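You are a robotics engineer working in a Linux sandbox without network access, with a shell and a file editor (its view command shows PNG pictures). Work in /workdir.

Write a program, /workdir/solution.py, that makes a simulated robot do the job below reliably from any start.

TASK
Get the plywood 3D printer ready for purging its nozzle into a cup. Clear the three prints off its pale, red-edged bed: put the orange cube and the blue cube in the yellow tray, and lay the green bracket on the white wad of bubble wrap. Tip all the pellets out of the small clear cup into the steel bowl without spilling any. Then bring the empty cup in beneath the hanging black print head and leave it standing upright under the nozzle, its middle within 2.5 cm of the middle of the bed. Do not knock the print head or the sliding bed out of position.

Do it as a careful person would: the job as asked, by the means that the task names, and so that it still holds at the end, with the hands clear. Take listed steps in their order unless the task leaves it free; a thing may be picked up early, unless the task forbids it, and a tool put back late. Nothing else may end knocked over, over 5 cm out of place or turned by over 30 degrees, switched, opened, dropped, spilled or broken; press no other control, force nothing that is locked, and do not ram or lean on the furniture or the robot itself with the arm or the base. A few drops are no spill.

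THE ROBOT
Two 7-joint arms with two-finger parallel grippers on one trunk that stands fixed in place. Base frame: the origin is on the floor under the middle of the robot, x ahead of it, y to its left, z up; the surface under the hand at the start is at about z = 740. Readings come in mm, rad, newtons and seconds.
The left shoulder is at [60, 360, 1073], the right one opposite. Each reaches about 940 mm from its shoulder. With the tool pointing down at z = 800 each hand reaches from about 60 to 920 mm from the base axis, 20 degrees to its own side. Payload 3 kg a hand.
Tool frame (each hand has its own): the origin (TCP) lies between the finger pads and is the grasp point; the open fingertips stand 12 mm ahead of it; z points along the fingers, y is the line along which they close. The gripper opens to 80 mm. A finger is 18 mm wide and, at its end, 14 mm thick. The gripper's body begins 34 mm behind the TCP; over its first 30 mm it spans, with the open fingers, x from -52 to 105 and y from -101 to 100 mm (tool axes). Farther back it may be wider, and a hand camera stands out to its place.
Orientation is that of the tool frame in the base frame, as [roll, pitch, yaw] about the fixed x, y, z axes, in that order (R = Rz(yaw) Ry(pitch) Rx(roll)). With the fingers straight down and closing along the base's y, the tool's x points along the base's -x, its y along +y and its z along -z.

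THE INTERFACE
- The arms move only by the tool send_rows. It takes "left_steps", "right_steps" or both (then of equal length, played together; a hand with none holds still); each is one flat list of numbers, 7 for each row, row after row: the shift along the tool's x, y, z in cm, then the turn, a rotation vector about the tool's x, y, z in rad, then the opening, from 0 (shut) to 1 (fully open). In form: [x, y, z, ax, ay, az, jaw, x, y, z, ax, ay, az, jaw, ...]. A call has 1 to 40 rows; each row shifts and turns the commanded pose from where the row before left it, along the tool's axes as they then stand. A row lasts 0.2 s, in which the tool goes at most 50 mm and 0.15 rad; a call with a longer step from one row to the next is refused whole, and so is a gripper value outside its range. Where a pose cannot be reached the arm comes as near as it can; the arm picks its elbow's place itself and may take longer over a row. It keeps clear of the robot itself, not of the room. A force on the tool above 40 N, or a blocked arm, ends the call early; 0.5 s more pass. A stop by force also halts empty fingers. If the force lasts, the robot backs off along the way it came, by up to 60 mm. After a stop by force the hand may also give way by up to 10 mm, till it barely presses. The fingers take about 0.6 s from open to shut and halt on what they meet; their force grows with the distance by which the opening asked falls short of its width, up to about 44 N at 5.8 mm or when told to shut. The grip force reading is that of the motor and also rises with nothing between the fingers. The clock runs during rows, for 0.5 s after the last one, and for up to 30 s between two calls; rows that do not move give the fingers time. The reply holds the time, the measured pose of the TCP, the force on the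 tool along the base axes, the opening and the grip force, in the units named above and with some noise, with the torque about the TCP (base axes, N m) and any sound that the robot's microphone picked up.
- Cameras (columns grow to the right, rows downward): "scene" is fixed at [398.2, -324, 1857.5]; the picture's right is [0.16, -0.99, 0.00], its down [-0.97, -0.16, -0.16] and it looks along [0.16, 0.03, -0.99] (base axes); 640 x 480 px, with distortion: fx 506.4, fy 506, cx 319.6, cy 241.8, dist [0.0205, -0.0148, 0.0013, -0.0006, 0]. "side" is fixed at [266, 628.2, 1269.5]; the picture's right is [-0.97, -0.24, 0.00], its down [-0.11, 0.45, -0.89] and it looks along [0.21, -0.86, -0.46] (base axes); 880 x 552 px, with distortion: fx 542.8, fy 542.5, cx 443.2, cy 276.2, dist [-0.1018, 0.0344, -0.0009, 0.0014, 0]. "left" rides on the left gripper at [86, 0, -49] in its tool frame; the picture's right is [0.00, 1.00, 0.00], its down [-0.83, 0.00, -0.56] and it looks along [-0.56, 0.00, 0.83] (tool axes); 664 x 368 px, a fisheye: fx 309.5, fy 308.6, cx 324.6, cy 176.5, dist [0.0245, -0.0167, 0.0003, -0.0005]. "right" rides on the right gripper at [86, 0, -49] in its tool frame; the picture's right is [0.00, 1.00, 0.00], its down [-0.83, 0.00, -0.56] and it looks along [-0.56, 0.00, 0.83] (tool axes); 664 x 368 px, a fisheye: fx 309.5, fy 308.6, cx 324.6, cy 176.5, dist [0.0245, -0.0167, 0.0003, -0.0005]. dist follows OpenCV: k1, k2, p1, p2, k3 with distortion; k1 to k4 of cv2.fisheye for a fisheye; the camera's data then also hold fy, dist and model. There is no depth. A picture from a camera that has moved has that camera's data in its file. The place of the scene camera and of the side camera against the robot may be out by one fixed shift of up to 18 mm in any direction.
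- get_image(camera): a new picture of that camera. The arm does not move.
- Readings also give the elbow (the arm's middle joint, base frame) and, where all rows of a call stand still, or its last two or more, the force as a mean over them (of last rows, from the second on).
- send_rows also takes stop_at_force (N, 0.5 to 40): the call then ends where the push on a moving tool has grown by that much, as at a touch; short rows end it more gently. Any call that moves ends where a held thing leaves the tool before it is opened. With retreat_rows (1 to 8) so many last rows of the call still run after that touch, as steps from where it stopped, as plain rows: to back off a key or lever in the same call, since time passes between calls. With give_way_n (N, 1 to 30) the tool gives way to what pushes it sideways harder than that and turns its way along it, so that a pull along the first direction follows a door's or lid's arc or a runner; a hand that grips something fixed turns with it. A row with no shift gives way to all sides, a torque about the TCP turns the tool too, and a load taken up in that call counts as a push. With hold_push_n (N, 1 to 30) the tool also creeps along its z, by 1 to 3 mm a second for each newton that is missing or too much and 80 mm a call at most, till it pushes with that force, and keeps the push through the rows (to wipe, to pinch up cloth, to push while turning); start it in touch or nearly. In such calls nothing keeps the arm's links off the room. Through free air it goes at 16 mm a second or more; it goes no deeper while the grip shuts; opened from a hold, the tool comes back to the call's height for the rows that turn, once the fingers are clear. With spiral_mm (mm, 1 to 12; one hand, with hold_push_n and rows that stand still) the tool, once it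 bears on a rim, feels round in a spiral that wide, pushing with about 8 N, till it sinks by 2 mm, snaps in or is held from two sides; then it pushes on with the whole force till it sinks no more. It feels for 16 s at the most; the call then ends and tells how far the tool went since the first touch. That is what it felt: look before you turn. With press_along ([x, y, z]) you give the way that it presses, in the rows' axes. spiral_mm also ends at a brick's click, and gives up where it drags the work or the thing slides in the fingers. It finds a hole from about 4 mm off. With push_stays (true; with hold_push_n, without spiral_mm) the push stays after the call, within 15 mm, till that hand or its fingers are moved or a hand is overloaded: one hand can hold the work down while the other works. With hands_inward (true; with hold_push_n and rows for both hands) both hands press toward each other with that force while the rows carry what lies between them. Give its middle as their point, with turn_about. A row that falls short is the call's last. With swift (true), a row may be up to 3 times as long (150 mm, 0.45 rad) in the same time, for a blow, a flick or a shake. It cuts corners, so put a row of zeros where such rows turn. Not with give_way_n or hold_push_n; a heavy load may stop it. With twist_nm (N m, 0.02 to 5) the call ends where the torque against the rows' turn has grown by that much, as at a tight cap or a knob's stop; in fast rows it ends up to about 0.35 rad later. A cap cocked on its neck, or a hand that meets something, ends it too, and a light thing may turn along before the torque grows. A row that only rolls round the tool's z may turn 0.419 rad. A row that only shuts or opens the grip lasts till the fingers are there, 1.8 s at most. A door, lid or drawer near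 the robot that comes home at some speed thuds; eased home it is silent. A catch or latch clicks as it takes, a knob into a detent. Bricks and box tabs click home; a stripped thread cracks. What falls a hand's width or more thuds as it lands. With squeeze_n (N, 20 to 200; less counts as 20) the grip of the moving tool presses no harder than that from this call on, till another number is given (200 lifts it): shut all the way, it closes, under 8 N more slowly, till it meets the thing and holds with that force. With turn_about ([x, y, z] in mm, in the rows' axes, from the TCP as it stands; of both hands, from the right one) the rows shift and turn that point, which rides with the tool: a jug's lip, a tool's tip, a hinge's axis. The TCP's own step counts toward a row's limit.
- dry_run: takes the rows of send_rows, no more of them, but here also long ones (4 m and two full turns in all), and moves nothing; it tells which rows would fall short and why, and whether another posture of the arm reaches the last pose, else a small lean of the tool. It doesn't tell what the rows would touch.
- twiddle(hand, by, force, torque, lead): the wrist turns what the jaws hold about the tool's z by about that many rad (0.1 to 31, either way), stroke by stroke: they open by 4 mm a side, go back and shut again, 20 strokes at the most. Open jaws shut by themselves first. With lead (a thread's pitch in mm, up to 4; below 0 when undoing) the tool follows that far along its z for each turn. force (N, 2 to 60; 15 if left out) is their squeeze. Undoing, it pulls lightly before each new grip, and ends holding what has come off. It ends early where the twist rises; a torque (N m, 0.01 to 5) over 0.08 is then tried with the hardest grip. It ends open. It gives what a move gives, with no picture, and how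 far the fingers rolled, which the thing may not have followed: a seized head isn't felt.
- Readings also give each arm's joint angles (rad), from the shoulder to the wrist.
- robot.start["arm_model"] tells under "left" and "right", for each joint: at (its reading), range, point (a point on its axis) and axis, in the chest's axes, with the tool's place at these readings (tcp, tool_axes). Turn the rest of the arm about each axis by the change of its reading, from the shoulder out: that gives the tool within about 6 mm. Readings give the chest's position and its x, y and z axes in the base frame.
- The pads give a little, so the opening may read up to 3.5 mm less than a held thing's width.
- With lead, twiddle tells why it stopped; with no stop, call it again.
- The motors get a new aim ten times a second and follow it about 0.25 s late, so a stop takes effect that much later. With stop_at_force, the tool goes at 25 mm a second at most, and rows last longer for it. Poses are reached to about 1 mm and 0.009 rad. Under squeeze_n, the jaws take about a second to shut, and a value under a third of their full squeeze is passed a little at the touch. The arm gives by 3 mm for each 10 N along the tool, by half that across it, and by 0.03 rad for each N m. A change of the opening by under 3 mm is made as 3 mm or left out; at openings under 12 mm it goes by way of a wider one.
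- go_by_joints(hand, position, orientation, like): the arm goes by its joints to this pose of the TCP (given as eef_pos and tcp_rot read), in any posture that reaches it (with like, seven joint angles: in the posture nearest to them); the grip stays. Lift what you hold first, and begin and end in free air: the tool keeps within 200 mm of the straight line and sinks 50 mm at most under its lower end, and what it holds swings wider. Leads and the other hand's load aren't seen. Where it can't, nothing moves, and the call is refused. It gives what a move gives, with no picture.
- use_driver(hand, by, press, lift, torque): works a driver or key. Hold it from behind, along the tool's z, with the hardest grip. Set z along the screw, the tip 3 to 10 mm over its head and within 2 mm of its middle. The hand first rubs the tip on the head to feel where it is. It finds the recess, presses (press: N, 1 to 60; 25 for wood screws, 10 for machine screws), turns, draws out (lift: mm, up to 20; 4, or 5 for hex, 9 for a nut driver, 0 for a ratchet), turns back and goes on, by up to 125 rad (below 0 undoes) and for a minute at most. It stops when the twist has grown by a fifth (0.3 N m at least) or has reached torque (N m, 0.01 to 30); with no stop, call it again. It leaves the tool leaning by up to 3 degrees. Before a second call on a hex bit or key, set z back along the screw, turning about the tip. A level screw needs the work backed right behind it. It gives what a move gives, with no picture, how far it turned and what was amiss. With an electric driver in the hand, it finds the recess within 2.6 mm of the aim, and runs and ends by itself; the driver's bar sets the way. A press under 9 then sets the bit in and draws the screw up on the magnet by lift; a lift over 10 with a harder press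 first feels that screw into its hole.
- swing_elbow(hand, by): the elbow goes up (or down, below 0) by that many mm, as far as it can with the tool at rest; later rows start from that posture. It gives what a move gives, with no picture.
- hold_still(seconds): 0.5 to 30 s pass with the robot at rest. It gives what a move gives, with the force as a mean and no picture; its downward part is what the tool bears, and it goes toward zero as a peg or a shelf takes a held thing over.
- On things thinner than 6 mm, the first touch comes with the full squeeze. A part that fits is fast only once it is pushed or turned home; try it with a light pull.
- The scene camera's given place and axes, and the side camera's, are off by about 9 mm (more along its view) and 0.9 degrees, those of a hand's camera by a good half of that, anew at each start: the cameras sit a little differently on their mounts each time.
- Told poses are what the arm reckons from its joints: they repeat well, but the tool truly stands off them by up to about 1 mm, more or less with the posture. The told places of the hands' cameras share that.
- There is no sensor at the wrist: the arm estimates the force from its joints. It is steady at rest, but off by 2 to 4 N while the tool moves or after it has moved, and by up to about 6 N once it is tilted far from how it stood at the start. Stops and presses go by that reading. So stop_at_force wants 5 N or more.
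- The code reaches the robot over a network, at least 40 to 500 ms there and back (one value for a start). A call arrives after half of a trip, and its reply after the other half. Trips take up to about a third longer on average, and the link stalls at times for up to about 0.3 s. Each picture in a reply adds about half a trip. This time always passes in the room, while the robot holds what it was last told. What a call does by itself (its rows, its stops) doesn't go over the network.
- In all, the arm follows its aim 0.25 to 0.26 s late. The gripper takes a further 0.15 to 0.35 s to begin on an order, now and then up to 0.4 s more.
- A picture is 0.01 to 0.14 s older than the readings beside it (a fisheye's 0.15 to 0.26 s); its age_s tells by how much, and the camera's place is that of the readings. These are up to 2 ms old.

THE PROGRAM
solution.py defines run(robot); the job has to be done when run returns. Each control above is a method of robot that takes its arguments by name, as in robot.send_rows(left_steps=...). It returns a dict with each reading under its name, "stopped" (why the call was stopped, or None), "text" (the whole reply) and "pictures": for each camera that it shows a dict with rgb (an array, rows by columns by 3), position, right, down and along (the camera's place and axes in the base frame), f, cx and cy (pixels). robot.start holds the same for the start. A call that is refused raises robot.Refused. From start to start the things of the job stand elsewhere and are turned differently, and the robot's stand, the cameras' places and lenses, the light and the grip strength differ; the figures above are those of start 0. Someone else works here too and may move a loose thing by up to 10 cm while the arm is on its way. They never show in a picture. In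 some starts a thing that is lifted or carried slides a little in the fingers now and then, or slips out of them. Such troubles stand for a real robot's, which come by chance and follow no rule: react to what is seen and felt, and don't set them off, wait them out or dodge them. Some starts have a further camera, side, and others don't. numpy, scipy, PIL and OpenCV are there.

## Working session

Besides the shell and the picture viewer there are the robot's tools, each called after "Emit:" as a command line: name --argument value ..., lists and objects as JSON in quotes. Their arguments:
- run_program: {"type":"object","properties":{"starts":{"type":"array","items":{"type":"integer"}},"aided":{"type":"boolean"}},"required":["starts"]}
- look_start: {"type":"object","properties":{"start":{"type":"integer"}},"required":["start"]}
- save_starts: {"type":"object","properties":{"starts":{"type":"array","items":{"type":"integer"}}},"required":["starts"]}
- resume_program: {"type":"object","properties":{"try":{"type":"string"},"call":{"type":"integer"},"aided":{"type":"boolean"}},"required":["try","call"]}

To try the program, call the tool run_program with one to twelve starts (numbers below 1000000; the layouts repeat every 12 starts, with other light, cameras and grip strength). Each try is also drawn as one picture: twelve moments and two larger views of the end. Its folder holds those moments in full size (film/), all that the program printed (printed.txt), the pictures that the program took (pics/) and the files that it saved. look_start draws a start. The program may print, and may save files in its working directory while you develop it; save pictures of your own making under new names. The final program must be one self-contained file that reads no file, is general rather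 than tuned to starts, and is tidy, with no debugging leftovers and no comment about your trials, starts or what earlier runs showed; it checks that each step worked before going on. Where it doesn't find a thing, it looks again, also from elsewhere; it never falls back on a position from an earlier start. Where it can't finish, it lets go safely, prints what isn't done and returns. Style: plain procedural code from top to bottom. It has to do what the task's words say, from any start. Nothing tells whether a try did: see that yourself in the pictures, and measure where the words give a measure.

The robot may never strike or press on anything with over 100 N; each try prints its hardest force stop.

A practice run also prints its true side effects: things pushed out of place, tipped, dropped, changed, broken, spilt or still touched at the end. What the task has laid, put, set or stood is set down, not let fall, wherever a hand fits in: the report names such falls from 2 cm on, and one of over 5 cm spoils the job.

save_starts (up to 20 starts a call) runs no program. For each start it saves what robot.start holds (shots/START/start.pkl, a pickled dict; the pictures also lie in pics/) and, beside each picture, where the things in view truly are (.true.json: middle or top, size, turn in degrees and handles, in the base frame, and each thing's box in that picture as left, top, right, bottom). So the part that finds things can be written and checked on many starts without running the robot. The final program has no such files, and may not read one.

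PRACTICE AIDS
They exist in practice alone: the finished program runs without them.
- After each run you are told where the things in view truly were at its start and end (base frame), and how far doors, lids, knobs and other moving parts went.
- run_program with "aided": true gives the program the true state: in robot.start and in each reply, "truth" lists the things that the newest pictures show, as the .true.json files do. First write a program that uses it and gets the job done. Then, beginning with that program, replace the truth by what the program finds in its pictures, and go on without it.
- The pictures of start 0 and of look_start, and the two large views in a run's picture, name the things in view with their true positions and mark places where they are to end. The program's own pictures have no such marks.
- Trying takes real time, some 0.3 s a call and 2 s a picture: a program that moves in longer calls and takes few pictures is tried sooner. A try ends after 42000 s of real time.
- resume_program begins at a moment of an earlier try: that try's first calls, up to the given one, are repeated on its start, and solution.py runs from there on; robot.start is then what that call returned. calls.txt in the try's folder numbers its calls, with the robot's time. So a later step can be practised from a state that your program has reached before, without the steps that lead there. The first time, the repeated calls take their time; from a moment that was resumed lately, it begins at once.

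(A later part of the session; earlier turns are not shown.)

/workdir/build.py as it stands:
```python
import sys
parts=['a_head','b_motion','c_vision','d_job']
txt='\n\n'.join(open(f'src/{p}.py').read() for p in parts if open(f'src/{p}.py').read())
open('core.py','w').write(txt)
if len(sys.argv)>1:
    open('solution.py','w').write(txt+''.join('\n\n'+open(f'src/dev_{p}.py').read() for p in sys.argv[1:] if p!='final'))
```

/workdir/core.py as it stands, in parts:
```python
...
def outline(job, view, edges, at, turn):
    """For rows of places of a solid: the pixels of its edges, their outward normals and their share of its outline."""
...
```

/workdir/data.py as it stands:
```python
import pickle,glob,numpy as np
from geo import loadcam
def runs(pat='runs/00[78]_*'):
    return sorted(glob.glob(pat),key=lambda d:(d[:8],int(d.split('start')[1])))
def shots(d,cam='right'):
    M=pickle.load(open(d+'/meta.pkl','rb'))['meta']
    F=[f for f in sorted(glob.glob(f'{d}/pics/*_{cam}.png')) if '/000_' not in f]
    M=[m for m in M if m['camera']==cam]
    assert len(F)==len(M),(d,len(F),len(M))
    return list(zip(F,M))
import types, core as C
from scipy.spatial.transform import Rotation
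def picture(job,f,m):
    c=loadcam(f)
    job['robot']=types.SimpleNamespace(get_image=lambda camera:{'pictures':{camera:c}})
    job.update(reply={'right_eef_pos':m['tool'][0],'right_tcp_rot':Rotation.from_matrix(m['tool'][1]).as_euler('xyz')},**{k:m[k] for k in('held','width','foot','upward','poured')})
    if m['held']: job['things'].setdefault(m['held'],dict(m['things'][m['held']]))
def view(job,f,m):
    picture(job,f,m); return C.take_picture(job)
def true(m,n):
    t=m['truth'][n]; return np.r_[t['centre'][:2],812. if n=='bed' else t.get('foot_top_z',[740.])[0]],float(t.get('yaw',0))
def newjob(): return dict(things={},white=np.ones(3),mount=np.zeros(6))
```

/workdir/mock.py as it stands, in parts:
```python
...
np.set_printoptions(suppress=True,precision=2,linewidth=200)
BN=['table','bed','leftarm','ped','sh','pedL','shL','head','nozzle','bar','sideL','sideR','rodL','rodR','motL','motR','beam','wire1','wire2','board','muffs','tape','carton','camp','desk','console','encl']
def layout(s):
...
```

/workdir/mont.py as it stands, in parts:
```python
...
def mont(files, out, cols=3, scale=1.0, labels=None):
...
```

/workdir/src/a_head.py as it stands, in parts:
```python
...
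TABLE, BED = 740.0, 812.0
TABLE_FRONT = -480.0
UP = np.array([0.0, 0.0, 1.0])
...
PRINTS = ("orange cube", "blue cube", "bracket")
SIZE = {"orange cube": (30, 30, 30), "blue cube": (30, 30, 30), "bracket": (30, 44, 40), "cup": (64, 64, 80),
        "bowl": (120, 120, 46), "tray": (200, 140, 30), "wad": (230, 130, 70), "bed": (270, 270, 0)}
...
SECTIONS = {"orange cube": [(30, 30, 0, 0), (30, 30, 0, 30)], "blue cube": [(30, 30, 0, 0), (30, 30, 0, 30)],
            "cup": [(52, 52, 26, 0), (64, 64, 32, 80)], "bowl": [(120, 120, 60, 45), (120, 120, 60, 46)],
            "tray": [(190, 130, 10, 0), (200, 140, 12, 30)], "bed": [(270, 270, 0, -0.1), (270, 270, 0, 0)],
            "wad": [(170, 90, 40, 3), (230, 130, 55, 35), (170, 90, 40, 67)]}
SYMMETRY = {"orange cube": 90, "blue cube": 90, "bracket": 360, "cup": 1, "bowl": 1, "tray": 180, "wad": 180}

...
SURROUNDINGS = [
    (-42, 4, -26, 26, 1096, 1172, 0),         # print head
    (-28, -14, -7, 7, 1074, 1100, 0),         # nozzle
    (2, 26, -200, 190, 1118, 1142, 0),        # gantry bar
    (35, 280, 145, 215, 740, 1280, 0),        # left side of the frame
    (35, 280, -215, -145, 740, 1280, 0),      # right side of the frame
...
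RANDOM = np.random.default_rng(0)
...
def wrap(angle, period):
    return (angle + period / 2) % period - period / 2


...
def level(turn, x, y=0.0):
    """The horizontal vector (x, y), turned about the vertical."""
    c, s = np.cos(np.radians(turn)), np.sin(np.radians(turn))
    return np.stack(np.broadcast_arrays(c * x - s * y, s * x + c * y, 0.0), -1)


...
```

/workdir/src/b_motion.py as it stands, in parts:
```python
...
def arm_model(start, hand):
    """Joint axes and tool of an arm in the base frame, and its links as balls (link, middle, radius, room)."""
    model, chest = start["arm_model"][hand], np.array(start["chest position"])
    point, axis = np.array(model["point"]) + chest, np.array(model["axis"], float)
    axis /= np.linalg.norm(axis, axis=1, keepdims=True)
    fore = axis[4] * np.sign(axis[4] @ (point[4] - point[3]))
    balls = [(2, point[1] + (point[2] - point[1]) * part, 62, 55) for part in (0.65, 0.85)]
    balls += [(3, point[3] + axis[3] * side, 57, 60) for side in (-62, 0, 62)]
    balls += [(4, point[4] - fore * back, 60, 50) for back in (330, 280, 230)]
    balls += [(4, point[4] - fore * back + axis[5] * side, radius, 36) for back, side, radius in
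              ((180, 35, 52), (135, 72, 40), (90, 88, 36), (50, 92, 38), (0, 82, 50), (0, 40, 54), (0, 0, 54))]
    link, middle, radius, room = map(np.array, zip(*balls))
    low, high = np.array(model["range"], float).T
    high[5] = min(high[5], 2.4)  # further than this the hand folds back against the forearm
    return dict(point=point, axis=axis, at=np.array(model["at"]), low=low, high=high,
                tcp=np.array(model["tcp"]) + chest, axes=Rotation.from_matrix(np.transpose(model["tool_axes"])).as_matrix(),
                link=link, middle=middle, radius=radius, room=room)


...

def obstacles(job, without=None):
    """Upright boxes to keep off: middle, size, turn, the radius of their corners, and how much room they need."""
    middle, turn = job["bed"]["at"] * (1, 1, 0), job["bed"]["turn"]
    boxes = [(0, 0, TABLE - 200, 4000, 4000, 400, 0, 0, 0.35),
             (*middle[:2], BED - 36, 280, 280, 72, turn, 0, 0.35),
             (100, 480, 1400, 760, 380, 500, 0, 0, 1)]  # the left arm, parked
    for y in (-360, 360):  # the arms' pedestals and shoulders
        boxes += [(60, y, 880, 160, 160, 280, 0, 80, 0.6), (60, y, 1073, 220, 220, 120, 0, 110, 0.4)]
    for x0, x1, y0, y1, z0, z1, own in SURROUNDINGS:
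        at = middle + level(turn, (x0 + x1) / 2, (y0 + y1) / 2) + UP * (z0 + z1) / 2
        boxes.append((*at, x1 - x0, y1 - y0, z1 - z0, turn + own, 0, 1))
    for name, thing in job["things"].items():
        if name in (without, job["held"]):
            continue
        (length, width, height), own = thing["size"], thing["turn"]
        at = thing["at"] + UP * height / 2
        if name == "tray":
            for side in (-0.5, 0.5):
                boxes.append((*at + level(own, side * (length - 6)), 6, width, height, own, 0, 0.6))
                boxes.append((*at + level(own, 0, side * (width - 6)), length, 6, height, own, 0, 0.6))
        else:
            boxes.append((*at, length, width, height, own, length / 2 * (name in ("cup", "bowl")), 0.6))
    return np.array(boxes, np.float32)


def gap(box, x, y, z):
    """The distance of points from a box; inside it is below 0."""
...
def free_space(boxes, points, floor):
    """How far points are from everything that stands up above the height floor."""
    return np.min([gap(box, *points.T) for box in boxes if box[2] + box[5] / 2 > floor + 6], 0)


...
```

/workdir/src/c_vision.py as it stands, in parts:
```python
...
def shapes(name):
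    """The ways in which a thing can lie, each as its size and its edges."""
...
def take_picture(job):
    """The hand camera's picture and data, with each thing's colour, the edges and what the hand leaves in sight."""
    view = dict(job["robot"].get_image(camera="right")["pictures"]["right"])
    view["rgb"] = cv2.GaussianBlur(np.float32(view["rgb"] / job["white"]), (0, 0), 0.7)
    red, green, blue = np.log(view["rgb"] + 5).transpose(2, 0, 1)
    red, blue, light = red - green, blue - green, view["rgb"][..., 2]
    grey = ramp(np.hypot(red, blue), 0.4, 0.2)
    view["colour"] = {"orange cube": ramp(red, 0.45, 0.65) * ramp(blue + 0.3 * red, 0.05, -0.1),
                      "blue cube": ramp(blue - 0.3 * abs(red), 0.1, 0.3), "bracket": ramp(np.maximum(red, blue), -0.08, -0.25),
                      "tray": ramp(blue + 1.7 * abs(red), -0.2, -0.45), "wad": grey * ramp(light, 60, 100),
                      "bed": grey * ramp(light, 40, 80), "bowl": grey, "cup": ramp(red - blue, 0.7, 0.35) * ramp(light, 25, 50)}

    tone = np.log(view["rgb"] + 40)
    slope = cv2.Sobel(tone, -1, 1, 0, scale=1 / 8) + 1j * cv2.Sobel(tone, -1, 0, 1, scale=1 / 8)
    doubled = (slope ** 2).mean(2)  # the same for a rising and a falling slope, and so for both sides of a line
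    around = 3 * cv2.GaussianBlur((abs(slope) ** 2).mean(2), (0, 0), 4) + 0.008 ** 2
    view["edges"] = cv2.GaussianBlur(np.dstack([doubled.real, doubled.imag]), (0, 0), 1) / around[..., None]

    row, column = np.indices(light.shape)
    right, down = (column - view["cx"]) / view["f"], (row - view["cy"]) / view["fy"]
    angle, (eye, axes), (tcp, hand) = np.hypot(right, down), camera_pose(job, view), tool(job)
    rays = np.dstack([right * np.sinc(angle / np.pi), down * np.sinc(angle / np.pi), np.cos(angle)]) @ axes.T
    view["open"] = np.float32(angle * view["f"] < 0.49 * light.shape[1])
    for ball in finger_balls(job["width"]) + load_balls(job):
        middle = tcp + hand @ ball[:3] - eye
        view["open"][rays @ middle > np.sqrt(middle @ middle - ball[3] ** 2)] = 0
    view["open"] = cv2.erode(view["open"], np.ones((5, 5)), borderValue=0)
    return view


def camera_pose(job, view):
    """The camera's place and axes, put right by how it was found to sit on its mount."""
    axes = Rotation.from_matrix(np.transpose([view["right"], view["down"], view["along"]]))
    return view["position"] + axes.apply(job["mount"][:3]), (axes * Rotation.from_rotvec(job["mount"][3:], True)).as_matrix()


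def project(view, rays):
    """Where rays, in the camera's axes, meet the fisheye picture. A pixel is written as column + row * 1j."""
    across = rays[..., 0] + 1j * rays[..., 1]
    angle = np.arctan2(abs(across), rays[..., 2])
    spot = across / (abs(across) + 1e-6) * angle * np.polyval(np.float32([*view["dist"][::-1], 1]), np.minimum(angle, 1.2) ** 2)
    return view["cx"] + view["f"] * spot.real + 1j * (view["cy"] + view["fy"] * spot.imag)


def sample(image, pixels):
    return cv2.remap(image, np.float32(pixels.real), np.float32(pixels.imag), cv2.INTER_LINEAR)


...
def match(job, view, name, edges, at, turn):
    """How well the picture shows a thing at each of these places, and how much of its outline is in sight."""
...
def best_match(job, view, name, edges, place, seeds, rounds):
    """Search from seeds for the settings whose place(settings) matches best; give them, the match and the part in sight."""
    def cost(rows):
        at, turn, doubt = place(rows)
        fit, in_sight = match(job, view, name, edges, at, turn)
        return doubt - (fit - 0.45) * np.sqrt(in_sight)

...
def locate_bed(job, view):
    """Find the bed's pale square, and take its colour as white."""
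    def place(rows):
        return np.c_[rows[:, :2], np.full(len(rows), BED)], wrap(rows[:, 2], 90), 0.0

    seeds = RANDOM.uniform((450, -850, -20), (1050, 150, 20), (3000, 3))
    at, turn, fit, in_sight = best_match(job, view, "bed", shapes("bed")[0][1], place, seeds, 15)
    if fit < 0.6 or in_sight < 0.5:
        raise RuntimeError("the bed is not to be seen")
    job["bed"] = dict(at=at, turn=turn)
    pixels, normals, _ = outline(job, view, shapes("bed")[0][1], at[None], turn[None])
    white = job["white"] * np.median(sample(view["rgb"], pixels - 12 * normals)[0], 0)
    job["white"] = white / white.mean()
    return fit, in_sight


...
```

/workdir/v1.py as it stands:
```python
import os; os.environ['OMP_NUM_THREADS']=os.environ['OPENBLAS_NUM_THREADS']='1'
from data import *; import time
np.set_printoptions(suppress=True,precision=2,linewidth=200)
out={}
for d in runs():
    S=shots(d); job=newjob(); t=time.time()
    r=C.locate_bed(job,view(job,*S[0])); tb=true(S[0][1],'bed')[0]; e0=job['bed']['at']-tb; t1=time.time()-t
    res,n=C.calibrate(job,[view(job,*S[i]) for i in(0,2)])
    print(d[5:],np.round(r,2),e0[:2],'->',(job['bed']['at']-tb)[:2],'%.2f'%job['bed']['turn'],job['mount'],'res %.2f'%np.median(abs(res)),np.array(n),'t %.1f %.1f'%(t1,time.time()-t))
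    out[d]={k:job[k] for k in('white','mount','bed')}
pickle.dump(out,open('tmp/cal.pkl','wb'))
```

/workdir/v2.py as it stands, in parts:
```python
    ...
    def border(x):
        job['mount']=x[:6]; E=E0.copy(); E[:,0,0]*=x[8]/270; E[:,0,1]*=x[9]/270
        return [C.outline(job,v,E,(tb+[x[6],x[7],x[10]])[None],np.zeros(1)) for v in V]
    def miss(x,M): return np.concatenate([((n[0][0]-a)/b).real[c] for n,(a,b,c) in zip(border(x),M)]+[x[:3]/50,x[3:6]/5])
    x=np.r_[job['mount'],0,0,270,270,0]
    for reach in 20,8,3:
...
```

```bash
cd /workdir; python3 - <<'E'
s=open('v2.py').read()
s=s.replace("E[:,0,0]*=x[8]/270; E[:,0,1]*=x[9]/270","E[:,0,:2]*=x[8]/270; E[:,0,2]*=x[9]/.1")
s=s.replace("(tb+[x[6],x[7],x[10]])","(tb+[0,0,x[10]])").replace("((n[0][0]-a)/b).real[c]","((n[0][0]-a)/b).real[c]+x[6]").replace("+[x[:3]/50,x[3:6]/5]","+[x[:3]/50,x[3:6]/5,x[7:8],x[10:]*10]").replace("0,0,270,270,0]","0,0,270,1,0]")
open('v2.py','w').write(s)
E
python3 v2.py | head -12; python3 - <<'E'
import cv2,numpy as np
from data import *
a=cv2.imread(shots('runs/008_start23')[0][0])[170:290,90:330]; b=cv2.imread('runs/008_start23/pics/081_right.png')[90:210,410:650]
cv2.imwrite('tmp/m.png',cv2.resize(np.hstack([a,b]),None,fx=3,fy=3,interpolation=cv2.INTER_CUBIC))
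E
```

```text
007_start0 14 [  0.62   0.   270.1    1.99  -1.46] res 0.36 [ 2.15 -2.2   1.7  -0.39 -0.49 -0.36] [ 1.02 -6.5   0.32 -0.55 -0.31 -0.25]
007_start4 7 [  0.94  -0.   267.5   -0.72   0.01] res 0.28 [ 0.99 -0.89 -7.49 -0.08 -0.58 -0.23] [ 3.27 -1.93  0.82 -0.21 -0.42 -0.37]
007_start8 12 [  0.21   0.   268.88   2.38  -1.6 ] res 0.29 [ 3.67  2.03  5.84 -0.03  0.18 -0.6 ] [ 2.11 -2.29  2.81 -0.12 -0.15 -0.4 ]
007_start10 12 [  0.07   0.   269.99   3.47  -0.03] res 0.31 [-0.24 -0.8  -6.78  0.1   0.74 -0.25] [ 0.15 -3.06 -0.06 -0.21  0.13 -0.19]
008_start13 12 [  0.06  -0.   268.57   6.25   0.02] res 0.35 [ 0.42  0.95 -4.81  0.29 -0.46  0.07] [ 1.73 -5.    1.16 -0.47 -0.07 -0.08]
008_start14 12 [  0.19   0.   270.25   4.44   0.01] res 0.44 [ 4.92 -3.39  5.29 -0.45  0.35 -0.03] [ 0.78 -4.88 -1.11 -0.58  0.03  0.08]
008_start15 12 [  1.16   0.   269.18  -1.1   -1.52] res 0.34 [ 0.38 -4.29  1.9  -0.38 -0.05  0.13] [ 2.78 -3.69 -0.05 -0.4  -0.31  0.19]
008_start17 12 [  0.9   -0.   268.21  -0.16  -2.96] res 0.36 [ 1.29  0.9  -0.05 -0.31 -0.16 -0.02] [ 1.31 -2.25  2.88 -0.21 -0.14 -0.03]
008_start18 16 [  0.66  -0.   270.52   0.56  -3.76] res 0.36 [-1.55 -3.92 -2.39 -0.1   0.57  0.92] [ 2.23 -4.39  2.51 -0.5  -0.08  0.23]
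008_start19 5 [  2.44   0.   262.31   1.49  -3.28] res 0.34 [ 3.38 -1.77 15.01 -0.27 -0.51  0.07] [ 4.42 -4.3   4.51 -0.53 -0.54 -0.01]
008_start21 12 [  0.98  -0.   263.34   6.47  -2.25] res 0.34 [-0.39 -4.76  0.33 -0.25 -0.2  -0.83] [ 1.15 -5.95  6.5  -0.3  -0.14 -0.8 ]
008_start23 10 [  0.74   0.   267.32   2.39   0.02] res 0.29 [ 4.96 -4.61  5.51  0.11  0.06  0.36] [ 3.42 -0.9   0.57 -0.16 -0.41  0.1 ]
```

View /workdir/tmp/m.png

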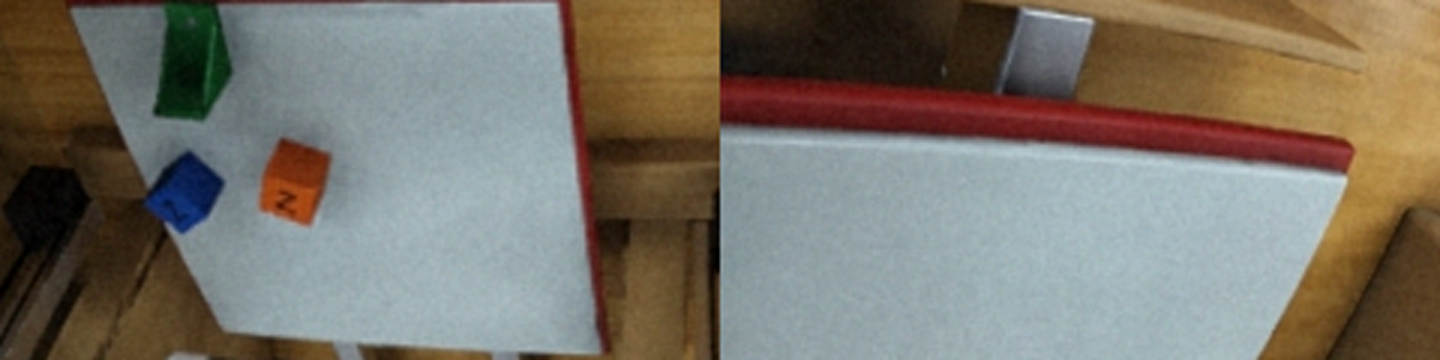

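```bash
cd /workdir; python3 - <<'E'
s=open('src/a_head.py').read().replace("(270, 270, 0, -0.1)","(270, 270, 0, -3)"); open('src/a_head.py','w').write(s)
s=open('src/c_vision.py').read()
s=s.replace('''    tone = np.log(view["rgb"] + 40)
    slope = cv2.Sobel(tone, -1, 1, 0, scale=1 / 8) + 1j * cv2.Sobel(tone, -1, 0, 1, scale=1 / 8)
''','''    slope = cv2.Sobel(view["rgb"], -1, 1, 0, scale=1 / 8) + 1j * cv2.Sobel(view["rgb"], -1, 0, 1, scale=1 / 8)
''').replace("+ 0.008 ** 2","+ 1")
s=s.replace("np.c_[rows[:, :2], np.full(len(rows), BED)]","np.c_[rows[:, :2], BED + 200 * np.clip(rows[:, 3], -0.1, 0.1)]")
s=s.replace("job[\"bed\"] = dict(at=at, turn=turn)","job[\"bed\"] = dict(at=np.r_[at[:2], BED], turn=turn)")
s+='''

def resting_height(job, name, x, y):
    """The height of what a thing would rest on at these places."""
    height = np.full(len(x), TABLE)
    supports = [(*job["bed"]["at"], 280, 280, 0, job["bed"]["turn"], 0)] * (name in (*PRINTS, "cup"))
    if name in PRINTS:
        supports += [box for box in furniture(job) if box[5] < 90]
        supports += [(*job["things"][other]["at"] + UP * FLOOR[other], *SIZE[other][:2], 0, job["things"][other]["turn"], 20)
                     for other in FLOOR if other in job["things"]]
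    for box in supports:
        height = np.where(gap(box, x, y, box[2]) <= 0, np.maximum(height, box[2] + box[5] / 2), height)
    return height


def locate(job, view, name, size, edges):
    """The best place for a thing in a picture, and how sure that is: from 0 up it counts as seen."""
    (eye, axes), last, boxes = camera_pose(job, view), job["things"].get(name), furniture(job)

    def place(rows):
        at = np.c_[rows[:, :2], resting_height(job, name, *rows[:, :2].T)]
        nearer = np.clip(rows[:, 3:], -0.4, 0.4) * (name in PRINTS) * (np.linalg.norm(at - eye, axis=1, keepdims=True) < 300)
        return at + (eye - at) * nearer, rows[:, 2], np.minimum(abs(nearer[:, 0]) * 6, 0.15)

    seeds = job["bed"]["at"] + level(job["bed"]["turn"], *RANDOM.uniform((TABLE_FRONT - 20, -300), (160, 700), (30000, 2)).T)
    seeds[:, 2] = resting_height(job, name, *seeds[:, :2].T) + size[2] / 2
    seeds = seeds[sample(view["colour"][name] * view["open"], project(view, (seeds - eye) @ axes))[:, 0] > 0.5]
    sight = seeds + (eye - seeds) * np.linspace(0, 0.9, 12)[:, None, None] ** 2
    seeds = seeds[free_space(boxes, sight, TABLE).min(1) > -5][:2500]
    seeds[:, 2] = RANDOM.uniform(0, 360, len(seeds))
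    if last:
        spread = RANDOM.uniform(0, 1, (300, 1)) * (15, 15, 40)
        seeds = np.r_[seeds, RANDOM.normal([*last["at"][:2], last["turn"]], spread)]
    if not len(seeds):
        return None, -1
    at, turn, fit, in_sight = best_match(job, view, name, edges, place, seeds, 12)
    distance = np.linalg.norm(at - eye)
    error = distance ** 2 / max(eye[2] - at[2], 40) / 100 / max(in_sight, 0.1) ** 2
    return dict(at=at, turn=turn, size=size, error=error, fit=fit, in_sight=in_sight), fit
'''
open('src/c_vision.py','w').write(s)
s=open('src/b_motion.py').read()
a=s.index('def obstacles'); b=s.index('    for name, thing in job["things"].items():')
s=s[:a]+'''def furniture(job):
    """The bed and what is round it as upright boxes: middle, size, turn, radius of the corners, and need for room."""
    middle, turn = job["bed"]["at"] * (1, 1, 0), job["bed"]["turn"]
    boxes = [(*middle[:2], BED - 36, 280, 280, 72, turn, 0, 0.35)]
    for x0, x1, y0, y1, z0, z1, own in SURROUNDINGS:
        at = middle + level(turn, (x0 + x1) / 2, (y0 + y1) / 2) + UP * (z0 + z1) / 2
        boxes.append((*at, x1 - x0, y1 - y0, z1 - z0, turn + own, 0, 1))
    return boxes


def obstacles(job, without=None):
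    """All that the arm has to keep off, as such boxes."""
    boxes = [(0, 0, TABLE - 200, 4000, 4000, 400, 0, 0, 0.35), (100, 480, 1400, 760, 380, 500, 0, 0, 1)]  # table, left arm
    for y in (-360, 360):  # the arms' pedestals and shoulders
        boxes += [(60, y, 880, 160, 160, 280, 0, 80, 0.6), (60, y, 1073, 220, 220, 120, 0, 110, 0.4)]
    boxes += furniture(job)
'''+s[b:]
open('src/b_motion.py','w').write(s)
s=open('src/a_head.py').read().replace('SYMMETRY =','FLOOR = {"tray": 3, "wad": 67, "bowl": 2}  # the height at which they carry a print\nSYMMETRY ='); open('src/a_head.py','w').write(s)
s=open('mock.py').read().replace("['table','bed','leftarm','ped','sh','pedL','shL',","['table','leftarm','ped','sh','pedL','shL','bed',"); open('mock.py','w').write(s)
E
python3 build.py; sed -i 's/for i in(0,2)/for i in(0,2,3)/' v1.py; python3 v1.py
cat > v3.py <<'E'
import os; os.environ['OMP_NUM_THREADS']=os.environ['OPENBLAS_NUM_THREADS']='1'
from data import *; import time,sys,cv2
from multiprocessing import Pool
cv2.setNumThreads(1)
np.set_printoptions(suppress=True,precision=1,linewidth=200)
cal=pickle.load(open('tmp/cal.pkl','rb')); names=sys.argv[1].split(',') if len(sys.argv)>1 else ['tray','wad','bowl','cup',*C.PRINTS]
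SH={n:C.shapes(n) for n in names}
def one(d):
    R=[]; job={**newjob(),**cal[d]}
    for f,m in shots(d):
        v=view(job,f,m)
        job['things']={n:dict(at=true(m,n)[0],turn=true(m,n)[1],size=C.SIZE[n]) for n in('tray','wad','bowl') if n in m['truth']}
        for n in names:
            if n==m['held']: continue
            keep=job['things'].pop(n,None); t=time.time()
            if n=='cup' and n in m['truth']: job['things'][n]=dict(at=true(m,n)[0]+[5,-4,0],turn=0)
            th,fit=C.locate(job,v,n,*SH[n][0])
            if keep: job['things'][n]=keep
            if th is None or n not in m['truth']: continue
            at,turn=true(m,n); tf,ts=C.match(job,v,n,SH[n][0][1],at[None],np.array([turn]))
            R.append(dict(f=f,n=n,e=th['at']-at,a=C.wrap(th['turn']-turn,C.SYMMETRY[n]),tf=tf[0],ts=ts[0],seen=n in m['seen'],t=time.time()-t,d=np.linalg.norm(at-v['position']),**th))
    return R
R=sum(Pool(2).map(one,runs()),[]); pickle.dump(R,open('tmp/R.pkl','wb'))
for n in names:
    r=[x for x in R if x['n']==n and x['in_sight']>.5]; good=[x for x in r if np.linalg.norm(x['e'])<15]; bad=[x for x in r if np.linalg.norm(x['e'])>=15]
    near=[x for x in good if x['error']<5]
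    print(n,'t %.2f'%np.mean([x['t'] for x in r]),'good',len(good),'fit',np.percentile([100*x['fit'] for x in good],[0,5,25,50,100]),'near',len(near),np.percentile([100*x['fit'] for x in near],[0,10,50]),'err',np.percentile([np.linalg.norm(x['e']) for x in near],[50,90,100]),'ang',np.percentile([abs(x['a']) for x in near],[50,90,100]))
    print('    false',['%s %.2f/%.1f e%.0f'%(x['f'][14:-10].replace('/pics',''),x['fit'],x['in_sight'],np.linalg.norm(x['e'])) for x in sorted(bad,key=lambda x:-x['fit'])[:6]])
E
time python3 v3.py
```

```text
007_start0 [0.91 0.85] [-0.87  1.48] -> [-0.25  2.36] 0.04 [-0.61 -0.36  1.19 -0.29 -0.12 -0.4 ] res 0.18 [54 51 40] t 0.2 0.6
007_start4 [0.93 0.92] [9.73 3.98] -> [0.96 0.61] -0.72 [-1.47 -2.1  -9.04 -0.23 -0.15  0.3 ] res 0.20 [53 48 21] t 0.2 0.7
007_start8 [0.94 0.91] [-6.17 -7.03] -> [0.   0.14] 0.19 [ 3.02  1.55  3.56  0.01  0.25 -0.77] res 0.20 [60 47 37] t 0.2 0.8
007_start10 [0.93 0.91] [ 2.22 -6.43] -> [-0.31 -0.67] -0.34 [ 1.04 -0.82 -7.12 -0.01  0.55 -0.  ] res 0.21 [57 56 39] t 0.2 0.7
008_start13 [0.93 0.94] [3.64 2.42] -> [-0.1  -0.21] 0.35 [-0.15  1.5  -6.32  0.29 -0.35 -0.24] res 0.21 [61 46 24] t 0.2 0.6
008_start14 [0.93 0.91] [-3.86 -7.8 ] -> [-0.4  -0.25] -0.15 [ 6.14 -2.83  5.65 -0.41  0.24  0.03] res 0.20 [59 48 32] t 0.2 0.7
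008_start15 [0.92 0.88] [2.3  0.66] -> [-0.71  0.58] -0.33 [-0.81 -4.    1.02 -0.36  0.11  0.39] res 0.20 [53 49 32] t 0.2 0.7
008_start17 [0.97 0.91] [0.73 0.56] -> [-0.74  0.19] -0.18 [ 1.7   3.07 -3.53 -0.08 -0.2   0.04] res 0.26 [58 50 36] t 0.2 0.7
008_start18 [0.95 0.91] [4.07 0.74] -> [-1.74  0.66] -0.07 [-2.27 -2.28 -5.55  0.06  0.57  0.91] res 0.20 [58 51 40] t 0.2 0.6
008_start19 [0.89 0.9 ] [-5.13  2.11] -> [-0.14  1.84] 0.25 [ 0.62 -0.96  9.75 -0.11 -0.04  0.  ] res 0.17 [50 47 23] t 0.2 0.6
008_start21 [0.93 0.87] [ 4.   -1.94] -> [ 0.51 -1.59] -0.46 [-0.02 -5.37 -6.23 -0.61 -0.07 -0.34] res 0.29 [58 47 28] t 0.2 0.6
008_start23 [0.9 0.9] [ 3.22 -5.81] -> [0.88 0.51] 0.27 [ 3.95 -5.19  4.44  0.11  0.28  0.24] res 0.21 [56 48 36] t 0.2 0.6
tray t 0.12 good 62 fit [53.8 62.  81.4 84.8 91.2] near 9 [68.4 68.6 84.7] err [1.  7.6 8.4] ang [0.2 0.6 0.7]
    false ['4/207 0.90/0.5 e17', '17/066 0.87/0.5 e23', '17/072 0.81/0.6 e25', '4/232 0.74/0.6 e47', '4/271 0.73/0.7 e51', '4/238 0.72/0.5 e24']
wad t 0.17 good 48 fit [49.9 52.9 56.5 61.2 69.3] near 10 [52.6 54.6 57.9] err [6.3 7.1 7.6] ang [1.2 2.6 2.7]
    false ['13/104 0.70/0.5 e718', '4/207 0.64/0.5 e766', '4/182 0.61/0.5 e15', '21/110 0.57/1.0 e768', '15/121 0.56/0.8 e760', '15/139 0.56/0.7 e751']
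bowl t 0.10 good 123 fit [60.9 77.7 90.4 91.8 96. ] near 66 [73.1 88.9 91.6] err [1.1 2.1 2.8] ang [0.3 0.4 0.5]
    false ['4/269 0.60/0.5 e549', '21/096 0.58/0.7 e353', '18/097 0.58/0.7 e614', '18/134 0.56/0.6 e233', '18/201 0.53/0.6 e376', '4/257 0.53/0.6 e458']
cup t 0.21 good 87 fit [ 47.   60.5  66.7  69.8 114.4] near 36 [49.1 60.7 70. ] err [2.2 3.4 6.3] ang [0.2 0.4 0.5]
    false ['4/281 0.75/1.0 e134', '18/012 0.69/1.0 e168', '0/096 0.68/1.0 e113', '4/251 0.66/0.6 e377', '4/056 0.62/0.6 e120', '4/297 0.61/0.7 e374']
orange cube t 0.06 good 92 fit [ 62.6  80.6  89.9  92.5 100.2] near 52 [62.6 88.8 95.3] err [1.7 3.2 4.3] ang [ 0.6  1.3 18.1]
    false ['4/277 0.89/0.6 e18', '4/207 0.88/0.5 e41', '21/129 0.82/0.7 e24', '21/110 0.82/0.7 e30', '4/166 0.80/0.8 e282', '0/028 0.74/0.5 e635']
blue cube t 0.06 good 65 fit [ 39.9  87.8  94.   97.6 102.8] near 37 [77.7 92.7 99. ] err [1.4 2.4 2.9] ang [0.5 1.1 3.7]
    false ['4/281 1.00/1.0 e67', '4/056 1.00/0.8 e67', '4/138 0.99/1.0 e66', '4/086 0.99/1.0 e66', '4/063 0.99/1.0 e66', '4/207 0.99/1.0 e64']
bracket t 0.06 good 76 fit [ 46.2  62.2  81.   87.4 102.5] near 47 [46.2 77.5 89.8] err [ 1.5  3.5 12.3] ang [  0.8   2.8 178.4]
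    false ['14/015 0.98/0.7 e24', '15/111 0.84/1.0 e61', '4/143 0.81/1.0 e374', '21/025 0.77/0.8 e16', '15/016 0.70/1.0 e31', '15/024 0.66/1.0 e40']
real	1m50.090s
user	3m19.616s
sys	0m1.272s
```

```bash
cd /workdir
cat > v4.py <<'E'
import os; os.environ['OMP_NUM_THREADS']=os.environ['OPENBLAS_NUM_THREADS']='1'
from data import *; import cv2; from scipy.optimize import minimize; from mont import mont
np.set_printoptions(suppress=True,precision=1,linewidth=200)
cal=pickle.load(open('tmp/cal.pkl','rb')); V={n:[] for n in('tray','wad','cup','bowl','bracket')}
for d in runs():
    if d.endswith('start4'): continue
    job={**newjob(),**cal[d]}
    for f,m in shots(d):
        v=view(job,f,m)
        for n in V:
            if n in m['seen'] and n!=m['held']:
                at,turn=true(m,n); s=C.match(job,v,n,C.shapes(n)[0][1],at[None],np.array([turn]))[1][0]
                if s>.55 and np.linalg.norm(at-v['position'])<{'bracket':160,'tray':400}.get(n,330): V[n].append((job,{**v,'rgb':np.uint8(v['rgb'].clip(0,255)),'colour':{n:v['colour'][n]}},at[None],np.array([turn]),f))
P={'cup':(lambda p:[(p[0],p[0],p[0]/2,0),(p[1],p[1],p[1]/2,80)],[52,64]),'bowl':(lambda p:[(p[0],p[0],p[0]/2,p[1]-1),(p[0],p[0],p[0]/2,p[1])],[120,46]),
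 'tray':(lambda p:[(p[0],p[0]-60,p[1],0),(p[2],p[2]-60,p[3],p[4])],[190,10,200,12,30]),
 'wad':(lambda p:[(*p[0:3],3),(*p[3:7],),(*p[7:11],)],[170,90,40,230,130,55,35,170,90,40,67])}
ims=[];lab=[]
for n in V:
    if n in P:
        def cost(p):
            C.SECTIONS[n]=P[n][0](p); E=C.shapes(n)[0][1]; return -np.mean([C.match(j,v,n,E,a,t)[0][0] for j,v,a,t,f in V[n][:45]])
        p=np.array(P[n][1],float); c0=cost(p)
        for _ in range(2): r=minimize(cost,p,method='Nelder-Mead',options=dict(initial_simplex=np.r_[[p],p+(6 if n=='wad' else 2)*np.eye(len(p))],maxfev=400,xatol=.1)); p=r.x
        print(n,len(V[n]),c0,cost(p),p)
    for j,v,a,t,f in sorted(V[n],key=lambda x:np.linalg.norm(x[2]-x[1]['position']))[:20:5]*(n!='bowl'):
        p,nn,s=C.outline(j,v,C.shapes(n)[0][1],a,t); im=v['rgb'][...,::-1].copy(); im[v['open']==0]//=2
        for q in p[0][s[0]>1e-6]: cv2.circle(im,(round(q.real),round(q.imag)),1,(0,0,255),-1)
        ims.append(im); lab.append(f[5:])
mont(ims,'tmp/m.png',4,.7,lab)
E
rm tmp/m.png; time python3 v4.py
```

```text
tray 44 -0.65247685 -0.7090926 [196.2   5.5 201.2  12.3  29.8]
wad 19 -0.38904116 -0.47417775 [175.4  93.9  41.3 228.8 122.8  57.7  36.6 175.   87.7  39.9  64.6]
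cup 26 -0.5256849 -0.5575947 [58.1 63.3]
bowl 38 -0.76699966 -0.7678004 [119.8  46. ]
real	0m28.114s
user	0m27.003s
sys	0m0.979s
```

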